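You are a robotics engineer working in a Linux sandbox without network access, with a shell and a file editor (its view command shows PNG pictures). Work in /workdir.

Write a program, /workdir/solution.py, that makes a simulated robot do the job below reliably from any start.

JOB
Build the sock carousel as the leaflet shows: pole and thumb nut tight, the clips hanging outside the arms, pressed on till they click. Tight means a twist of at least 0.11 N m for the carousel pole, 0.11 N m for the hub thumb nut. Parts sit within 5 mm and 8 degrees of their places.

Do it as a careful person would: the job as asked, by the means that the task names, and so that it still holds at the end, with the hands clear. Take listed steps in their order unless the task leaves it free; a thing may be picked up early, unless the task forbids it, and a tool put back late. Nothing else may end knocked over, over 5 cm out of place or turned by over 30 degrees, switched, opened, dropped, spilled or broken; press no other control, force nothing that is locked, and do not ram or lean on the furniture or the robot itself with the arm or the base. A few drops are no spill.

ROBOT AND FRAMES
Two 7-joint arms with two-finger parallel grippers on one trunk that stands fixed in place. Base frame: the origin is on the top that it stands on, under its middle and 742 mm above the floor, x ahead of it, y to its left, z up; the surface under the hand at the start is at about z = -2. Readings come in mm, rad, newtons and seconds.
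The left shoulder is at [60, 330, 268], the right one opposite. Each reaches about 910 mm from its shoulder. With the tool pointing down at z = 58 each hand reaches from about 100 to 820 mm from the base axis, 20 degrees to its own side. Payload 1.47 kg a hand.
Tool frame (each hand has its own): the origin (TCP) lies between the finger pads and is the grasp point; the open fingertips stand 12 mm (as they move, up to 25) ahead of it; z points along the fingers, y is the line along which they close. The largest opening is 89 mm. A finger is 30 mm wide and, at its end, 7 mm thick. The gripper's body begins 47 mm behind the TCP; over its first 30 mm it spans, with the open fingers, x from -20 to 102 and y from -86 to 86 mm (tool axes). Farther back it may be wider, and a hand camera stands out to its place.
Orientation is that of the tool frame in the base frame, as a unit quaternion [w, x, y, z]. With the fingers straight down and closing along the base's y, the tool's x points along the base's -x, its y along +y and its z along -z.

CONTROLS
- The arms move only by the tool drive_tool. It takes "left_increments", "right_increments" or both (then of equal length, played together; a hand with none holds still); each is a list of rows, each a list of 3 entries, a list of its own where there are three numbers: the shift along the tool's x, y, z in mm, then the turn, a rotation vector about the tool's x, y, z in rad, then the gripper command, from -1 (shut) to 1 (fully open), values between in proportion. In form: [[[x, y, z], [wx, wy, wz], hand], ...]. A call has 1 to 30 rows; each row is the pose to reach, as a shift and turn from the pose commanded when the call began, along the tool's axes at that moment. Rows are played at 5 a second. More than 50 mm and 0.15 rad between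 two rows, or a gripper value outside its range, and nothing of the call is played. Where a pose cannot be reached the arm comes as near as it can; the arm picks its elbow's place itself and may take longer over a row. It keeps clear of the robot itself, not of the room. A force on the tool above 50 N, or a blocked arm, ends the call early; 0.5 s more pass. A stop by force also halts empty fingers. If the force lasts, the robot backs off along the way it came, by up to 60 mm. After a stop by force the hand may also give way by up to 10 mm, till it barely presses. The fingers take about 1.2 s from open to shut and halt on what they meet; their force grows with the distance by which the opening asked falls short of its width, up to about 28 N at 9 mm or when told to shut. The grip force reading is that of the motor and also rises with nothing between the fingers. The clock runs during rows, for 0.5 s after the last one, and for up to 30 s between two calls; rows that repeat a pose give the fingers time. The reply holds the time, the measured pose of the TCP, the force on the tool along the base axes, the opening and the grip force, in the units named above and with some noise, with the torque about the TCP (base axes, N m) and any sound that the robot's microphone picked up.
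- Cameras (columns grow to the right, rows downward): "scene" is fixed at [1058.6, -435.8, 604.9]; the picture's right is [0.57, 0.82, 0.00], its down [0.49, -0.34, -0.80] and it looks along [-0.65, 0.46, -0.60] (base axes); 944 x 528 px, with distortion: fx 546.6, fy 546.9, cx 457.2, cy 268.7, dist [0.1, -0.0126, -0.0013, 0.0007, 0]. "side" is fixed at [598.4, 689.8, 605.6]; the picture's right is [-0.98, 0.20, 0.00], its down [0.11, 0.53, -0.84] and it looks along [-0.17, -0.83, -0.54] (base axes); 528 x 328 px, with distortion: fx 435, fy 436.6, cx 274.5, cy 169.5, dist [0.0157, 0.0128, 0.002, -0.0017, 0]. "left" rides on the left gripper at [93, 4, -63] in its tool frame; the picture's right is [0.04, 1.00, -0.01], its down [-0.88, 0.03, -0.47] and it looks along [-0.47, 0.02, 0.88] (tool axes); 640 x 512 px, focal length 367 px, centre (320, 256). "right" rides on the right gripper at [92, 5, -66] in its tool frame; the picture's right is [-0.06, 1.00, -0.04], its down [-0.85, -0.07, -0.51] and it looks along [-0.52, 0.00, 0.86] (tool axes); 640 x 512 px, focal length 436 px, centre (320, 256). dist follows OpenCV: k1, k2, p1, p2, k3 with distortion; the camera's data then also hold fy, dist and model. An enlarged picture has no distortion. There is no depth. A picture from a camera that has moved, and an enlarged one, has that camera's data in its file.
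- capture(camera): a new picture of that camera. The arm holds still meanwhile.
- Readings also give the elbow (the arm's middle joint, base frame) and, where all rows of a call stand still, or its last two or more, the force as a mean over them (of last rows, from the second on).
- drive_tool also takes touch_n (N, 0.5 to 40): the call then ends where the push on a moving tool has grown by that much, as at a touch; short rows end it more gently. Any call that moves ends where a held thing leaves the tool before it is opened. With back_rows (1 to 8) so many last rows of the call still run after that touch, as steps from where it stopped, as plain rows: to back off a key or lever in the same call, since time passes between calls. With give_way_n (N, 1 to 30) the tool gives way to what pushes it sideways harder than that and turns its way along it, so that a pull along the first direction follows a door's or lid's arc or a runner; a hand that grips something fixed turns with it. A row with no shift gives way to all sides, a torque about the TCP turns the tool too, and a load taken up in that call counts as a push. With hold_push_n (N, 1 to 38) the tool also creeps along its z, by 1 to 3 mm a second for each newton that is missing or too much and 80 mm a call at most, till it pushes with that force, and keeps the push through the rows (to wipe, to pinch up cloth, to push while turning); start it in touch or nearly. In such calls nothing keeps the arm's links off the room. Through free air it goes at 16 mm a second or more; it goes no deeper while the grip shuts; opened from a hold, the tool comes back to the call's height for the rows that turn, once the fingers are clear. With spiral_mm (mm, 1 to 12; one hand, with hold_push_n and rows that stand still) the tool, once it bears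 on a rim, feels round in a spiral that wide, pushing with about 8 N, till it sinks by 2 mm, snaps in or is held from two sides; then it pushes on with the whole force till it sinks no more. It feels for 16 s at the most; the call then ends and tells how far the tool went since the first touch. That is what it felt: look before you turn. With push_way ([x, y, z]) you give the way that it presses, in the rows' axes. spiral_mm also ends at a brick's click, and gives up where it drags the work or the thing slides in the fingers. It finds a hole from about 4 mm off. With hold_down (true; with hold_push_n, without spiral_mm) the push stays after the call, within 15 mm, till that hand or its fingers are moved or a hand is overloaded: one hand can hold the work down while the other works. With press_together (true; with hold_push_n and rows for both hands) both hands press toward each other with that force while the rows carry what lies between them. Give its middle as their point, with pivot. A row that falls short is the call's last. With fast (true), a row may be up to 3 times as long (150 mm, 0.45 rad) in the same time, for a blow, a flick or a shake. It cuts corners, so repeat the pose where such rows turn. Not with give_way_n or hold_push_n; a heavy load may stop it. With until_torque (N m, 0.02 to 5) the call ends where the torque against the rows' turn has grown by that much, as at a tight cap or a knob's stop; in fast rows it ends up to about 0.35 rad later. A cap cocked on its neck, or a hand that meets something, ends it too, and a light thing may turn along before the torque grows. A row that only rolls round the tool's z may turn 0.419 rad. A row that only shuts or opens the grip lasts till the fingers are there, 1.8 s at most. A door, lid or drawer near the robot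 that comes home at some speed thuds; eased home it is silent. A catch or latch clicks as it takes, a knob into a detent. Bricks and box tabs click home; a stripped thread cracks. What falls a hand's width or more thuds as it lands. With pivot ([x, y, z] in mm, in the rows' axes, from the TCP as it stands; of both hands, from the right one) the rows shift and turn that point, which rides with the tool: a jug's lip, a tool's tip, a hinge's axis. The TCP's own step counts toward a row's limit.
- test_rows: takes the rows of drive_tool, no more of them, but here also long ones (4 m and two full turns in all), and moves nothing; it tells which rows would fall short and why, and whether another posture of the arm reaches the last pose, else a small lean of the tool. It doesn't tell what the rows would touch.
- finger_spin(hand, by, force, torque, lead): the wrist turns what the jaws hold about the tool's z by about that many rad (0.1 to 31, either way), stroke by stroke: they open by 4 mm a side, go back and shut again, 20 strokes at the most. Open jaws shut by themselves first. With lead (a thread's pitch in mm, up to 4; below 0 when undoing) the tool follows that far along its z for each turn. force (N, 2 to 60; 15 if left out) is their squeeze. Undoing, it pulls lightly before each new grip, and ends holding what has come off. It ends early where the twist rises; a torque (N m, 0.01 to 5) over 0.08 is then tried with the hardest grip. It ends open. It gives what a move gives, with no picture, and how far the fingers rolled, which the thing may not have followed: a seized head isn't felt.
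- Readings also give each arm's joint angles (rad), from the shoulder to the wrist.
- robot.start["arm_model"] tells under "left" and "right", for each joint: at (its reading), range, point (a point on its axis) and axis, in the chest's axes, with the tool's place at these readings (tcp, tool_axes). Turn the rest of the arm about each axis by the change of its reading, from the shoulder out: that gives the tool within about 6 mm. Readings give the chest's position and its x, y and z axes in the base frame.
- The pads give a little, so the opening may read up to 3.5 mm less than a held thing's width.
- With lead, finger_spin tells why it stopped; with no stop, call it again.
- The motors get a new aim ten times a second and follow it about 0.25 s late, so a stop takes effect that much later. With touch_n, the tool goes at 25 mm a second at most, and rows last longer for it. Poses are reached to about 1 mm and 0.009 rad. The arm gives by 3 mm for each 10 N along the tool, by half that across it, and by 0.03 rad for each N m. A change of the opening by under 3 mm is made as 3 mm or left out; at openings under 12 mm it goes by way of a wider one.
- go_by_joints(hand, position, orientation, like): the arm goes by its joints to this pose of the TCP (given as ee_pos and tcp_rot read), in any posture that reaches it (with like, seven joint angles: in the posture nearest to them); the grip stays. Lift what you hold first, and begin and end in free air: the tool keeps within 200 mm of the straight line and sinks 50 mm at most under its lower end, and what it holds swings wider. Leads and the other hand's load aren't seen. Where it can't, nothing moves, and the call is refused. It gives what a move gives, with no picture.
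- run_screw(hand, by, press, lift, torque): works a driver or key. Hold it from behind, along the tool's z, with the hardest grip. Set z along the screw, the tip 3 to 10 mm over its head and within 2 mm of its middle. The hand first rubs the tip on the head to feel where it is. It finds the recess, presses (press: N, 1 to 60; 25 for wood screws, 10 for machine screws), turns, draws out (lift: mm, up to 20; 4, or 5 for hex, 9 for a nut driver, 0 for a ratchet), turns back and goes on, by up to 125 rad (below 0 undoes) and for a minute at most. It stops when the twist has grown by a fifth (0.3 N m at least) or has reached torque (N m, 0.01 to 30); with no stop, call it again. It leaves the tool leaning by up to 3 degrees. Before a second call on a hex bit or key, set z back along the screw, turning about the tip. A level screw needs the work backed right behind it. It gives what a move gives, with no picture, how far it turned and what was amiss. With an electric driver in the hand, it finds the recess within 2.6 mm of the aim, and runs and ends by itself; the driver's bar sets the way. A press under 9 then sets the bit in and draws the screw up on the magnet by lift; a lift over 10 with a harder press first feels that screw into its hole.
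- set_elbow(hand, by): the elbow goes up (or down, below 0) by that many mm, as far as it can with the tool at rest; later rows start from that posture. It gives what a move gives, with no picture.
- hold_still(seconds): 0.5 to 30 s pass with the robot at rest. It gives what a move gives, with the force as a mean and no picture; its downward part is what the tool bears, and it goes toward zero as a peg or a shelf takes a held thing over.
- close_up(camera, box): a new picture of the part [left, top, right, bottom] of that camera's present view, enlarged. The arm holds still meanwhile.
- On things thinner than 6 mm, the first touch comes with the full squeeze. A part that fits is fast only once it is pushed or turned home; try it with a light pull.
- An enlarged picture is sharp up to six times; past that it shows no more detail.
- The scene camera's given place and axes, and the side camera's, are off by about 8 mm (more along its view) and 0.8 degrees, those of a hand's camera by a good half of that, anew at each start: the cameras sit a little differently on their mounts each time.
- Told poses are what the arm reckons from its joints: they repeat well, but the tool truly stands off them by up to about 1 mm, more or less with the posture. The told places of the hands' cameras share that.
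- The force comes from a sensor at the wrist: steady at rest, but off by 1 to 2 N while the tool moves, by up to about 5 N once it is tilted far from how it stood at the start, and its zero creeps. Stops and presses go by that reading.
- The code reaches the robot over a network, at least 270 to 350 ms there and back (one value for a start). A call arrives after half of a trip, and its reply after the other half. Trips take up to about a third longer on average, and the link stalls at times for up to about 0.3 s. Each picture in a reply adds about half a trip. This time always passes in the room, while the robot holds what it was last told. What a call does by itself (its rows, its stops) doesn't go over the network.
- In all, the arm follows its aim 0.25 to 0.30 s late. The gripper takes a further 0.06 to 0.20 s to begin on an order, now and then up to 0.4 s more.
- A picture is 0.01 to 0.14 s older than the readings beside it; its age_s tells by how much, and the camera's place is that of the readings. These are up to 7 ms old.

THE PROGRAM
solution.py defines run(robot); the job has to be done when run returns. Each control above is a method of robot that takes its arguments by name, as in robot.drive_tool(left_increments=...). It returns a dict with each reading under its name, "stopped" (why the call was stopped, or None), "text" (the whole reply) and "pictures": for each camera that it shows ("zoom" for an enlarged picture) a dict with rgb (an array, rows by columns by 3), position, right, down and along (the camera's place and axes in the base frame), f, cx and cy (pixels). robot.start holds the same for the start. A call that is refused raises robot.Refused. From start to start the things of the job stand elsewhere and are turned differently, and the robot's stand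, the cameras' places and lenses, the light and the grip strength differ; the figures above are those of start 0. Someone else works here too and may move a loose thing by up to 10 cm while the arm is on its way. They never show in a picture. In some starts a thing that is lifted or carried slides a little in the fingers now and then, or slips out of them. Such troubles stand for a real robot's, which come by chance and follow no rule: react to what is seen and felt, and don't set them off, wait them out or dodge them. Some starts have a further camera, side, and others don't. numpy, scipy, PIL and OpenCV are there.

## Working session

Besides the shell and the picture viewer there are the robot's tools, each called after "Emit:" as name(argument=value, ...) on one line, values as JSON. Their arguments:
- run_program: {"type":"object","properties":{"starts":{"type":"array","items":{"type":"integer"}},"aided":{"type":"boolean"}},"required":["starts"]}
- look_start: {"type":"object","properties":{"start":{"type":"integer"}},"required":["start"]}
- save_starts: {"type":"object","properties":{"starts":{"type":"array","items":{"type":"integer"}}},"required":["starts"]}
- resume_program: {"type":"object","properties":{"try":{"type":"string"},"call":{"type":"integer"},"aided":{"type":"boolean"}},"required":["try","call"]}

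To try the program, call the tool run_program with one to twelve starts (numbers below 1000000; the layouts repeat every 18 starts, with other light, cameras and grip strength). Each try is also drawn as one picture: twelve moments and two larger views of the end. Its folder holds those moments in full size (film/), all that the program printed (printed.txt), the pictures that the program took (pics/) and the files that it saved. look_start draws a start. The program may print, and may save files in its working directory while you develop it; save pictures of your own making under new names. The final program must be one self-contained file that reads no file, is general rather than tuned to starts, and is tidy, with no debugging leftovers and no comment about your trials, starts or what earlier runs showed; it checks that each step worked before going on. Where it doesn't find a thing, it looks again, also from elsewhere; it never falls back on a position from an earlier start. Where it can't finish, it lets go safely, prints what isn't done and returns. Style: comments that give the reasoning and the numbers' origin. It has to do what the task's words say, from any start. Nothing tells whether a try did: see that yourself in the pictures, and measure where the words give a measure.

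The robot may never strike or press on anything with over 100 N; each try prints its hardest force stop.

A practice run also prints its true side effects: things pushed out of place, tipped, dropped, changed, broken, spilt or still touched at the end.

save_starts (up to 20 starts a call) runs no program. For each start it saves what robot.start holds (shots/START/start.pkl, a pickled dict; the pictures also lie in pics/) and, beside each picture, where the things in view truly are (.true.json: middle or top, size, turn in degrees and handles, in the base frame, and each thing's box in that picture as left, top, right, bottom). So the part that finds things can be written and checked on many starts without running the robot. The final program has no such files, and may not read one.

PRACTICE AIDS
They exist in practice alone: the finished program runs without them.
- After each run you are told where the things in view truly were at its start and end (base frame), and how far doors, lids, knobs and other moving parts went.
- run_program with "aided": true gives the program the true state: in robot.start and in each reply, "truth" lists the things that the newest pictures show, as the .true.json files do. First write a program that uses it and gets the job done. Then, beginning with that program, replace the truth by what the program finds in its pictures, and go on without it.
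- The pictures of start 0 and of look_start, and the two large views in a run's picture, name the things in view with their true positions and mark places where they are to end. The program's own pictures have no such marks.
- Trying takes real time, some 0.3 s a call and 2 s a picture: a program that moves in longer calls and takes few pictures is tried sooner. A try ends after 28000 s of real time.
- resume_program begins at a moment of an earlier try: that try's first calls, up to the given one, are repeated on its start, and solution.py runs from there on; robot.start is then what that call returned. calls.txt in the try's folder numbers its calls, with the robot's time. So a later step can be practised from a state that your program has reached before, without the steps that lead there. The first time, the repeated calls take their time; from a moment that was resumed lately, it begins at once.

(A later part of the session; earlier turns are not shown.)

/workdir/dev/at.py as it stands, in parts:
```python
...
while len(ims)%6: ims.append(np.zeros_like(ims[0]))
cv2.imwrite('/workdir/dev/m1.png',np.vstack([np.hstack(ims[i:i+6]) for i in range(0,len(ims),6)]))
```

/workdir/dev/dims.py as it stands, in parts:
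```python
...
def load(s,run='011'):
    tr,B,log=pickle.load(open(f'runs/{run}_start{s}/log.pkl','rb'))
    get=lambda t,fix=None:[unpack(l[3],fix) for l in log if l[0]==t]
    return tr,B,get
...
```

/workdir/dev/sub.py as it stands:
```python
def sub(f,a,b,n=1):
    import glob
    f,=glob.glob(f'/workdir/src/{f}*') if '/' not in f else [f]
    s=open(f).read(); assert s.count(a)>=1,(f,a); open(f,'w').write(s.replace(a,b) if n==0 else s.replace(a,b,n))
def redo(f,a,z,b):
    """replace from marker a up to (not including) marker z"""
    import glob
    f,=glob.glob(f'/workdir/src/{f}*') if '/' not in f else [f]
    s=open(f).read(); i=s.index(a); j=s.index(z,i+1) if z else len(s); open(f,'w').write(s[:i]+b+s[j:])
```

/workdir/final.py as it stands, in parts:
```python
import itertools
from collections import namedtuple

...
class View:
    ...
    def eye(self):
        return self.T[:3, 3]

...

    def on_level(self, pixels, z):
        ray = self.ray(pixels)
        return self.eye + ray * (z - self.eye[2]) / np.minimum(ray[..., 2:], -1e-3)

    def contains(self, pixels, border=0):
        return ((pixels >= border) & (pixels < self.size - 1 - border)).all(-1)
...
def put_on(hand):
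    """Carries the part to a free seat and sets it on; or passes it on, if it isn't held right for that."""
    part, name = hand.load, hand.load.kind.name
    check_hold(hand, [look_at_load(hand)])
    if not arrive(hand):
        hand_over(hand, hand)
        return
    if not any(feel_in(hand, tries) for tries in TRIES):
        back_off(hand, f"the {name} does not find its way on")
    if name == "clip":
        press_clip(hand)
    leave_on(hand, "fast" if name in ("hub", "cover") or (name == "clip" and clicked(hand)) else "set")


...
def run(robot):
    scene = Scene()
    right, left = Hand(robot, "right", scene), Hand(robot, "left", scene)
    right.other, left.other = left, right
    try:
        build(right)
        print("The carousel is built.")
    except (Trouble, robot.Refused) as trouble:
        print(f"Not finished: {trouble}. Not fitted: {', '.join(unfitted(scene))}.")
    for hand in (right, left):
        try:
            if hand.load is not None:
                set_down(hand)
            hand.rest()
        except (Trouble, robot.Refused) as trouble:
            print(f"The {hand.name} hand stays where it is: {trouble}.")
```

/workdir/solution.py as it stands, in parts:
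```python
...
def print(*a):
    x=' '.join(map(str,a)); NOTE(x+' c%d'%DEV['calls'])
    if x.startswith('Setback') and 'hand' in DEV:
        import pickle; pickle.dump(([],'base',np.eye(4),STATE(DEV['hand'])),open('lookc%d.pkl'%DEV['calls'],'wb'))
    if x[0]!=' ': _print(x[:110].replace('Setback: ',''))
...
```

```bash
cd /workdir && cat src/k_look.py | grep -v '^ *note('
```

```text
# --------------------------------------------------------------------------
# How the parts go together, and close looks at them.
# --------------------------------------------------------------------------

# In the leaflet's order. parent: the kind that a part goes on. seats: its places there.
# entry: how high over its seat it first meets the parent. inside: the height under which it is
# surely in and not on the rim. feel: the push (N) that finding the way in may take; only the arms'
# pegs are a tight fit. capture: how far apart tries may lie without missing the way in.
Joint = namedtuple("Joint", "parent seats entry inside feel capture")
JOINTS = {"pole": Joint("base", [shift(z=25.8)], 14.1, 7.5, 3.0, 1.7),
          "hub": Joint("pole", [shift(z=169.5)], 53.5, 3.0, 3.0, 1.1),
          "arm": Joint("hub", [turn(EZ, k * np.pi / 3) @ shift(18, 0, 20) for k in range(6)], 16.0, 12.5, 9.0, 0.9),
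          "cover": Joint("pole", [shift(z=199.5)], 23.5, 3.0, 3.0, 0.9),
          "nut": Joint("pole", [shift(z=210.7)], 12.3, 10.7, 3.0, 1.1),
          "clip": Joint("arm", [shift(88, 0, 10)], 7.0, 4.0, 4.0, 0.9)}


def levelled(T):
    return frame(T[:3, 3], EZ, T[:3, 0])


def free_seats(scene, kind):
    """The places that are still open to a part of this kind: (parent, seat), and their upright poses."""
    joint, seats = JOINTS[kind.name], []
    for parent, seat in itertools.product(scene.having(joint.parent, "fitted"), joint.seats):
        seat = pose(seat[:3, :3], seat[:3, 3] * scene.scale)
        if not any(part.parent is parent and norm((part.seat - seat)[:3, 3]) < 1 for part in scene.built()):
            seats += [(parent, twin) for twin in kind.twins(seat)]
    return seats, [levelled(parent.T @ seat) for parent, seat in seats]


def misfit(kind, seat, T):
    """How high a part at T stands over the seat, how far its middle is aside, and by what angle it is askew."""
    off = inv(seat) @ T
    return (off[2, 3], norm((apply(off, kind.shape.middle) - kind.shape.middle)[:2]),
            np.arccos(min(off[2, 2], 1)) if kind.round else apart(seat, T)[1])


def on_seat(kind, seat, T):
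    height, aside, angle = misfit(kind, seat, T)
    return -6 < height < JOINTS[kind.name].entry + 3 and aside < 10 and angle < 15 * DEG


def adopt(scene, kind, T):
    """If T is on a free seat, adds a part there. Tells whether it was."""
    for (parent, seat), goal in zip(*free_seats(scene, kind)):
        if on_seat(kind, goal, T):
            # The hub and the cover need no more than their weight to go home.
            part = Part(kind, T, "fast" if kind.name in ("hub", "cover") else "set")
            part.parent, part.seat = parent, seat
            scene.parts.append(part)
            return True
    return False


def close_views(hand, point, radius, without, nearest=230):
    """Three enlarged pictures of a point, from as near as the arm gets."""
    views = []
    for distance in (nearest, 340, 480):
        if len(views) < 3:
            views += hand.look_round(point, distance, 3 - len(views), 55, radius, without)
    if len(views) < 2:
        raise Trouble("the camera can't get a view")
    return views


def inspect(hand, part):
    """Measures a part that lies loose, and may have been moved; or that is in the other
    hand, and may have swung between its pads. A loose one that isn't there is struck off."""
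    scene, kind = hand.scene, part.kind
    others, radius = scene.solids([part]), kind.shape.size / 2 + 14
    views = close_views(hand, part.middle, radius, [part])
    guesses = [part.T] + [shift(*3 * way) @ part.T for way in (*np.eye(3), *-np.eye(3))]
    if part.state == "loose":
        guesses += [T for _, T in recognise(kind, views, scene.table, part.middle, radius, 3, 0.4, others)
                    if vacant(scene, kind, T, [part])]
    else:
        pads = hand.other.T @ shift(z=tip_reach(hand.other.gap) - 6)
        guesses += [pads @ shift(x) @ turn(EY, angle * DEG) @ inv(pads) @ part.T for x in (-5, 0, 5) for angle in range(-40, 41, 8)]
    _, T = right_way_up(kind, views, best_fit(views, kind.shape, guesses, 3, 0.4, others)[1], 0.4, others)
    # Each of the arm's postures has a small error of its own, so the cameras may give a little.
    T = fit(views, kind.shape, T, 1.2, 0.3, (3, 3, 3, 0.1, 0.1, 0.1), others, dict.fromkeys(views, 0.3))
    sure = support(views, kind.shape, T, 0.4, others)
    if sure > kind.proof:
        part.T = T
        return
    if part.state == "loose":
        scene.strike_off(part)
    raise Trouble(f"the {kind.name} is not where it was")


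def search(hand, name, thorough):
    """Looks for a missing part: round where it was last seen, along the board, all round, and on the carousel."""
    scene, views, known = hand.scene, [], len(hand.scene.having(name))
    hand.other.rest()
    if scene.lost:
        point = np.append(scene.lost[-1].middle[:2], scene.table + 20)
        views += hand.look_round(point, 380, 5, 65)
        if not thorough:
            find_parts(scene, views, point, 200, scene.table, 0.1)
    if scene.lacks(name):
        views += tour(hand)
        if not thorough:
            find_parts(scene, views, scene.board[:3, 3], 500, scene.table, 0.1)
    if scene.lacks(name):
        views += tour(hand, [(-430, 30), (-380, 300), (-130, 430), (130, 430), (400, 300), (500, 30), (250, -120), (-50, -120)],
                      430, 78)
        find_parts(scene, views, scene.board[:3, 3], 700, scene.table)
    for hub in scene.having("hub", "fitted") if scene.lacks(name) else ():
        find_parts(scene, hand.look_round(hub.middle, 300, 4, 55), hub.middle, 150, hub.middle[2] + 10, 0.1)
    scene.sought = name
    if len(scene.having(name)) == known and not scene.having(name, "loose"):
        raise Missing(f"a missing {name} is nowhere to be seen")


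def carousel_terms(scene, views, place, hiding=()):
    """The fitted parts in each of the views, for align; place(part, x) is a part's pose."""
    return [(view, part.kind.shape, lambda x, part=part: place(part, x), [*scene.solids([part]), *hiding])
            for part in scene.parts if part.state == "fitted" for view in views]


def agreement(scene, views, hiding=()):
    """The share of the fitted parts' edges that the views bear out."""
    counts = [edge_counts(views, part.kind.shape, part.T, 0.6, [*scene.solids([part]), *hiding])
              for part in scene.parts if part.state == "fitted"]
    return sum(met for met, _ in counts) / max(sum(total for _, total in counts if total > 8), 8)


def refit_carousel(scene, views, sigma, first, slack=None, hiding=()):
    """Fits the carousel as a whole: it may have shifted, and the hub with all that it carries may have turned and rocked."""
    pivot = shift(*(scene.having("hub", "fitted") + scene.built())[0].middle)

    def place(part, x):
        return pivot @ pose(rot(x[3:] * turns_with_hub(part)), x[:3]) @ inv(pivot) @ part.T

    x = align(carousel_terms(scene, views, place, hiding), sigma, narrowing(first, 0.35), slack)
    for part in scene.built():
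        part.T = place(part, x)


def find_turn(scene, views, hiding=()):
    """Finds how far the hub has spun, to 2 degrees, from its sockets, from where arms stand out and where clips hang."""
    for hub in scene.having("hub", "fitted"):
        riders, angles = [part for part in scene.built() if turns_with_hub(part)], np.arange(0, 360, 2) * DEG
        spins = [shift(*hub.middle) @ turn(EZ, angle) @ shift(*-hub.middle) for angle in angles]
        others, arms = [*scene.solids(riders), *hiding], scene.having("arm", "fast", "fitted")

        def evidence(part, count, within, cover):
            # Chance alone bears out up to 0.4 of the edges.
            return [np.dot(edge_counts(views, part.kind.shape, S @ part.T, within, others + cover), (1, -0.4)) for S in spins[:count]]

        score = np.tile(evidence(hub, 30, 0.8, []), 6) * (len(arms) < 4) - 6 * np.sqrt(np.abs(wrap(angles)))
        # Past the hand's load little may show, so a far turn needs more proof.
        score -= 15 * bool(hiding) * (np.abs(wrap(angles)) > 0.6)
        for alike in filter(None, (arms, scene.having("clip", "set", "fast", "fitted"))):
            # What speaks for one of them speaks for the others, so many sixths of a turn on.
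            first = evidence(alike[0], 180, 1.3, hub.solids())
            for part in alike:
                sixths = (azimuth(alike[0].middle - hub.middle) - azimuth(part.middle - hub.middle)) / (60 * DEG)
                score += np.roll(first, 30 * round(sixths))
        for part in riders:
            part.T = spins[score.argmax()] @ part.T


def find_carousel(hand, views):
    """Fits the carousel to the hand's views. Tells whether they agree with it."""
    scene = hand.scene
    # A pole that has just come is all that shows up there.
    if scene.having("pole", "set", "fast"):
        return True
    before = [(part, part.T) for part in scene.built()]
    for first in (3, 7):
        find_turn(scene, views)
        refit_carousel(scene, views, (5, 5, 1, 0.03, 0.03, 0.2), first)
        if agreement(scene, views) > (0.4 if first > 3 else 0.5):
            return True
    for part, T in before:
        part.T = T
    return False


def swing_arms(scene, views):
    """An arm has some play in its socket, which makes millimetres at its pin."""
    for arm in scene.having("arm", "fitted"):
        clips = [part for part in scene.built() if part.parent is arm]
        guesses = [arm.parent.T @ arm.seat @ turn(EZ, angle * DEG) for angle in range(-8, 9, 2)]
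        sure, T = best_fit(views, arm.kind.shape, guesses, 1.8, 0.5, scene.solids([arm]), (0.3, 1, 1, FIXED, 0.02, 0.02), True)
        if sure > 0.35:
            arm.T = T
        for clip in clips:
            if clip.state == "fitted":
                clip.T = arm.T @ clip.seat


def measure_carousel(hand):
    """Measures where the carousel stands now, and checks the part that came last and the clips in view."""
    scene, (base,), built = hand.scene, hand.scene.having("base"), hand.scene.built()
    # Only the clips need the arms' far ends in the picture.
    wide = bool(scene.having("nut", "fast", "fitted") + scene.having("clip", "fitted"))
    for attempt in range(2):
        top = np.append(base.T[:2, 3], max(s.high[2] for part in built for s in part.solids()) - 30)
        views = close_views(hand, top, 135 if wide else 70, built, 270 if wide else 230)
        if find_carousel(hand, views):
            break
        if attempt:
            raise Trouble("the carousel is not as it was")
        # It has been shifted by more than a fit bridges, so look for its base from higher up.
        move = shift(*(find_base(scene, hand.look_round(base.T[:3, 3], 480, 4, 55, without=built)) - base.T)[:3, 3])
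        for part in built:
            part.T = move @ part.T
    if wide:
        swing_arms(scene, views)
    for part in built:
        shown = part.kind.name == "clip" and edge_counts(views, part.kind.shape, part.T, 0.5, scene.solids([part]))[1] > 50
        if part.state != "fitted" or shown:
            check_seat(scene, views, part)
    # A part that has gone missing may have stayed on a seat.
    for kind in (scene.kinds[name] for name in JOINTS if scene.lacks(name)):
        for seat in free_seats(scene, kind)[1][::len(kind.twins(np.eye(4)))]:
            sure, T = fit_on_seat(kind, views, seat, scene.solids())
            if sure > kind.proof + 0.1 and scene.lacks(kind.name):
                adopt(scene, kind, T)
    # Keep the fixed cameras true to the top of the carousel as it grows.
    for watcher in scene.watchers if not wide and all(part.state == "fitted" for part in built) else ():
        view = watcher.snap(top, 80, hand)
        refit_carousel(scene, [view], [FIXED] * 6, 4, {view: 1.5})
        if agreement(scene, [view]) > 0.45:
            watcher.whole.T = view.T


def fit_on_seat(kind, views, seat, others, likely=()):
    """The support and the pose of a part that is somewhere on its way down to the seat."""
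    entry = JOINTS[kind.name].entry
    guesses = [*likely] + [shift(z=z) @ seat for z in np.linspace(0, entry, int(entry / 4) + 2)]
    if kind.name == "hub":
        guesses += [seat @ turn(EZ, angle * DEG) for angle in (15, 30, 45)]
    if kind.name == "arm":
        # It has play to the sides, and half way in it may droop.
        guesses += [seat @ turn(EZ, angle * DEG) for angle in (-4, 4)]
        guesses += [shift(z=z) @ seat @ turn(EY, angle * DEG) for z, angle in ((6, 5), (9, 8), (11, 12))]
    if kind.name == "pole":
        # Until it is screwed on, it leans by a few degrees.
        guesses += [shift(z=4) @ seat @ turn(heading(angle * DEG), lean * DEG) for angle in range(0, 360, 45) for lean in (1.5, 4)]
    return best_fit(views, kind.shape, guesses, 3, 0.5, others, (3, 3, 3, 0.05, 0.05, 0.1), True)


def check_seat(scene, views, part):
    """Sees whether a part is down in its place, still stands high on it, or isn't there."""
    kind, seat = part.kind, part.parent.T @ part.seat
    sure, T = fit_on_seat(kind, views, seat, scene.solids([part]), [part.T])
    height, aside, angle = misfit(kind, seat, T)
    if sure < 0.8 * kind.proof or not on_seat(kind, seat, T):
        scene.strike_off(part)
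        raise Trouble(f"the {kind.name} is not on its seat")
    part.T = T
    if part.state == "fast":
        # Within the 5 mm and 8 degrees that the job allows. The shiny pole's height is the least sure.
        if height > (4.5 if kind.name == "pole" else 2.5) or aside > 5 or angle > 7 * DEG:
            part.state = "loose" if kind.name in ("hub", "cover") else "set"
            raise Trouble(f"the {kind.name} is not right down")
        part.state, part.T = "fitted", frame(seat[:3, 3], EZ, T[:3, 0]) if kind.round else seat
        if kind.round:
            refit_carousel(scene, views, (5, 5, 1, 0.03, 0.03, 0.2), 2)


def look_at_load(hand):
    shape = hand.load.kind.shape
    return hand.snap(apply(hand.T @ hand.hold, shape.middle), shape.size / 2 + 18)


def check_hold(hand, views, slack=None):
    """Sees how the part sits in the fingers. The pads fix it across the jaws, but it may have slid or
    swung between them. The first of the views is the hand's own. With slack, the cameras are held
    to the carousel, so that the part is measured against that. Returns the pictures' support."""
    kind, others, before = hand.load.kind, hand.scene.solids(), hand.T @ hand.hold
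    pads, end = apply(hand.T, (tip_reach(hand.gap) - 6) * EZ), before[:3, 3]
    sight = unit(end - views[0].eye)
    pads = frame(pads, np.cross(np.cross(hand.T[:3, 1], sight), hand.T[:3, 1]), np.cross(hand.T[:3, 1], sight))
    # A shift along the line of sight or a swing toward the camera shows only from another side.
    second = any(norm(np.cross(sight, unit(end - view.eye))) > 0.35 and len(kind.shape.visible(view, before, others)[0]) > 14
                 for view in views[1:])
    small = (0.6, 0.6, 0.6, 0.01, 0.02, 0.01) if second else (0.6, 0.6, 0.04, 0.005, 0.001, 0.005)

    def fitted(guess, first, sigma, anchors=()):
        def place(x):
            return nudged(pads, x) @ inv(pads) @ guess

        terms = [(view, kind.shape, place, others) for view in views]
        T = place(align([*terms, *anchors], sigma, narrowing(first, 0.3), slack if anchors else None))
        met, total = edge_counts(views, kind.shape, T, 0.35, others)
        # Of poses that fit alike, the one that has moved least is the likeliest.
        return met / total - 0.004 * norm(apply(T - before, kind.shape.core)).mean(), total - met, T

    def best_about(guess, angles):
        return max((fitted(pads @ shift(x, 0, z) @ turn(EY, angle * DEG) @ inv(pads) @ guess, 3.5, (4, 0.6, 4, 0.01, 0.16, 0.01))
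                    for x, z in ((0, 0), (5, 0), (-5, 0), (0, 5), (0, -5)) for angle in angles), key=lambda found: found[0])

    sure, missed, T = fitted(before, 1.8, small)
    slid = best_about(before, (0, -10, 10))
    if sure < 0.25 and slid[0] < 0.5:
        slid = best_about(best_about(before, range(-70, 71, 10))[2], (0, -5, 5))
    has_slid = slid[0] > max(sure + (0.07 if second else 0.25), 0.4) and slid[1] < missed - (2 if second else 8)
    if has_slid:
        sure, _, T = slid
    if slack:
        hiding = placed(kind.solids, T)
        sure, _, T = fitted(T, 1.0, small, carousel_terms(hand.scene, views, lambda part, x: part.T, hiding))
    # Against a background of its own colour the part can't be made out; then it is taken to sit as it did.
    if sure > 0.3:
        hand.hold = inv(hand.T) @ T
    return sure


def back_off(hand, why):
    """Lifts the held part away from its seat and gives the step up."""
    hand.slide(shift(z=HOVER) @ hand.aim, 10)
    raise Trouble(why)


def line_up(hand):
    """Measures the held part and the carousel in the same pictures, so that the cameras'
    and the arm's errors cancel. Tells whether the part showed more than by chance."""
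    scene, hiding = hand.scene, hand.load_solids()
    own, point = look_at_load(hand), (hand.T @ hand.hold)[:3, 3] - 10 * EZ
    slack = {own: 0.3, **{watcher.snap(point, 75, hand): 1.0 for watcher in scene.watchers}}
    if not scene.having("nut", "fitted"):
        find_turn(scene, list(slack), hiding)
    refit_carousel(scene, list(slack), (FIXED, FIXED, FIXED, 0.003, 0.003, 0.03), 2.5, slack, hiding)
    shares = {view: agreement(scene, [view], hiding) for view in slack}
    if max(shares.values()) < 0.33:
        back_off(hand, "the carousel has been moved")
    slack = {view: give for view, give in slack.items() if view is own or shares[view] > 0.35}
    return check_hold(hand, list(slack), slack) > 0.14
```

```bash
cd /workdir && grep -h '^ *note(' src/*_*.py | sed 's/^ *//' | grep -o '[A-Za-z_.]*(' | sort | uniq -c | tr '\n' ' '; echo
cat > /tmp/ed.py <<'EOF'
import sys; sys.path.insert(0,'/workdir/dev')
from sub import *
sub('d_view','''    def on_level(self, pixels, z):
        ray = self.ray(pixels)
        return self.eye + ray * (z - self.eye[2]) / np.minimum(ray[..., 2:], -1e-3)

''','')
sub('m_join','''    part, name = hand.load, hand.load.kind.name
    check_hold''','''    name = hand.load.kind.name
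    check_hold''')
sub('k_look','''    has_slid = slid[0] > max(sure + (0.07 if second else 0.25), 0.4) and slid[1] < missed - (2 if second else 8)
''','''    # One picture alone can mislead, so then a slide needs more proof.
    has_slid = slid[0] > max(sure + (0.07 if second else 0.25), 0.4) and slid[1] < missed - (2 if second else 8)
''')
sub('a_geom','''import itertools
from collections''','''"""Builds the sock carousel in the leaflet's order: pole, hub, six arms, hub cover, thumb nut, six clips.

The hand that is nearer to the board surveys the table, calibrates its camera on the hub, and finds
each part by fitting a model of it to the edges in the pictures. Every part is then measured again,
taken (by way of the other hand if it lies awkwardly), lined up over its seat and felt into it.
The pole and the nut are turned until the wrist feels them tight, the arms are pressed home, and the
clips are pressed until they click. Pictures must show a part in its place before the next is begun;
a part that has been moved or has slipped is searched for and taken anew.
"""

import itertools
from collections''')
sub('n_build','''    except (Trouble, robot.Refused) as trouble:
        print(f"Not finished''','''    except Exception as trouble:
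        # Whatever has gone wrong, the hands are still to let go safely and leave.
        print(f"Not finished''')
EOF
./py /tmp/ed.py && cat src/*_*.py | grep -v '^ *note(' > solution.py && python3 -m py_compile solution.py && python3 dev/lint.py solution.py && cp solution.py dev/final_1.py && rm final.py && tail -22 solution.py && grep -n -i "start [0-9]\|trial\|earlier run\|practice\|debug\|TODO" solution.py; head -30 dev/mock.py
```

```text
     16 (       1 .join(       1 CLOCK(       5 LOOK(       2 agreement(       6 apart(       2 apply(       1 azimuth(       5 int(       7 inv(       4 len(       1 misfit(       1 norm(      37 note(       1 np.abs(       1 np.eye(       1 np.sort(       2 score.argmax(       1 score.max(       4 seated_tool(       1 stands_safe(       4 support(       2 wrap( 
unused top ['run']
attrs stored only []
max line 139 while: [1068]
        name = unfitted(scene)[0]
        add_part(hand, name)
    raise Trouble("parts keep coming off")


def run(robot):
    scene = Scene()
    right, left = Hand(robot, "right", scene), Hand(robot, "left", scene)
    right.other, left.other = left, right
    try:
        build(right)
        print("The carousel is built.")
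    except Exception as trouble:
        # Whatever has gone wrong, the hands are still to let go safely and leave.
        print(f"Not finished: {trouble}. Not fitted: {', '.join(unfitted(scene))}.")
    for hand in (right, left):
        try:
            if hand.load is not None:
                set_down(hand)
            hand.rest()
        except (Trouble, robot.Refused) as trouble:
            print(f"The {hand.name} hand stays where it is: {trouble}.")
from sv import *
import lib
COL=dict(hub=(240,120,40),cover=(240,110,40),nut=(40,40,42),pole=(170,170,172),arm=(240,240,238),clip=(40,140,130),base=(70,72,76))
def cast(s,eye,D):
    R=s.T[:3,:3].astype('f4'); o=((eye-s.T[:3,3])@R).astype('f4'); d=D@R; d[np.abs(d)<1e-7]=1e-7; h=(s.half-.15*s.fillet).astype('f4')
    a,b=(-h-o)/d,(h-o)/d; lo=np.minimum(a,b); t=lo.max(-1); t1=np.maximum(a,b).min(-1); n=-np.sign(d)*(lo==t[...,None])
    if s.round:
        qa=(d[...,:2]**2).sum(-1); qb=d[...,:2]@o[:2]; r=np.sqrt(np.maximum(qb**2-qa*(o[:2]@o[:2]-h[0]**2),0)); tc=(-qb-r)/qa; t1=np.minimum(t1,(-qb+r)/qa)
        m=tc>t; t=np.maximum(t,tc); n[m]=((o+d*t[...,None])*(1,1,0)/h[0])[m]
    return np.where((t<t1)&(t>0),t,np.inf),n@R.T
def render(T,f,c,size,items):
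    u,v=np.meshgrid(np.arange(size[0]),np.arange(size[1])); D=(np.dstack([(u-c[0])/f,(v-c[1])/f,1+0*u])@T[:3,:3].T).astype('f4')
    Z=np.full(u.shape,np.inf,'f4'); I=np.full(u.shape+(3,),140,'f4'); C=np.array(list(itertools.product((-1,1),repeat=3)))
    for s,col in items:
        p=apply(inv(T)@s.T,C*s.half)
        if p[:,2].max()<5: continue
        px=p[:,:2]/np.maximum(p[:,2:],1)*f+c; (x0,y0),(x1,y1)=np.clip([px.min(0)-1,px.max(0)+2],0,size).astype(int)
        if x1<=x0 or y1<=y0: continue
        A=np.s_[y0:y1,x0:x1]
        if s.hole: I[A][s.distance(T[:3,3]+D[A]*np.minimum(Z[A],1e4)[...,None])<.02]*=.4; continue
        t,n=cast(s,T[:3,3],D[A]); m=t<Z[A]; Z[A][m]=t[m]; I[A][m]=np.outer(.68+.32*n[m]@unit((.3,.4,.85)),col)
    return np.uint8(cv2.GaussianBlur(I,(0,0),.6))
class Mock:
    class Refused(Exception): pass
    def __init__(s,n,events=''):
        s.start=start_of(n%18); tr,w,_=data(n); s.w=w; w.kinds=make_kinds(w.scale); s.ev=events; s.rng=np.random.default_rng(n); s.t=0; s.pics=0; s.calls=0
        w.furniture=placed([x.scaled(w.scale) for x in board_solids()],w.board)+placed([leaflet_solid()],w.leaflet)
        w.parts=[Part(w.kinds['base'],w.base,'fitted')]+[Part(w.kinds[k],T) for k,T in pickle.load(open(f'dev/parts{n}.pkl','rb'))]
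        if w.lacks('hub'): w.parts.append(Part(w.kinds['hub'],shift(*[t for t in tr if t['name']=='arm hub'][0]['centre'])@shift(z=-10*w.scale)))
        for t in tr:
```

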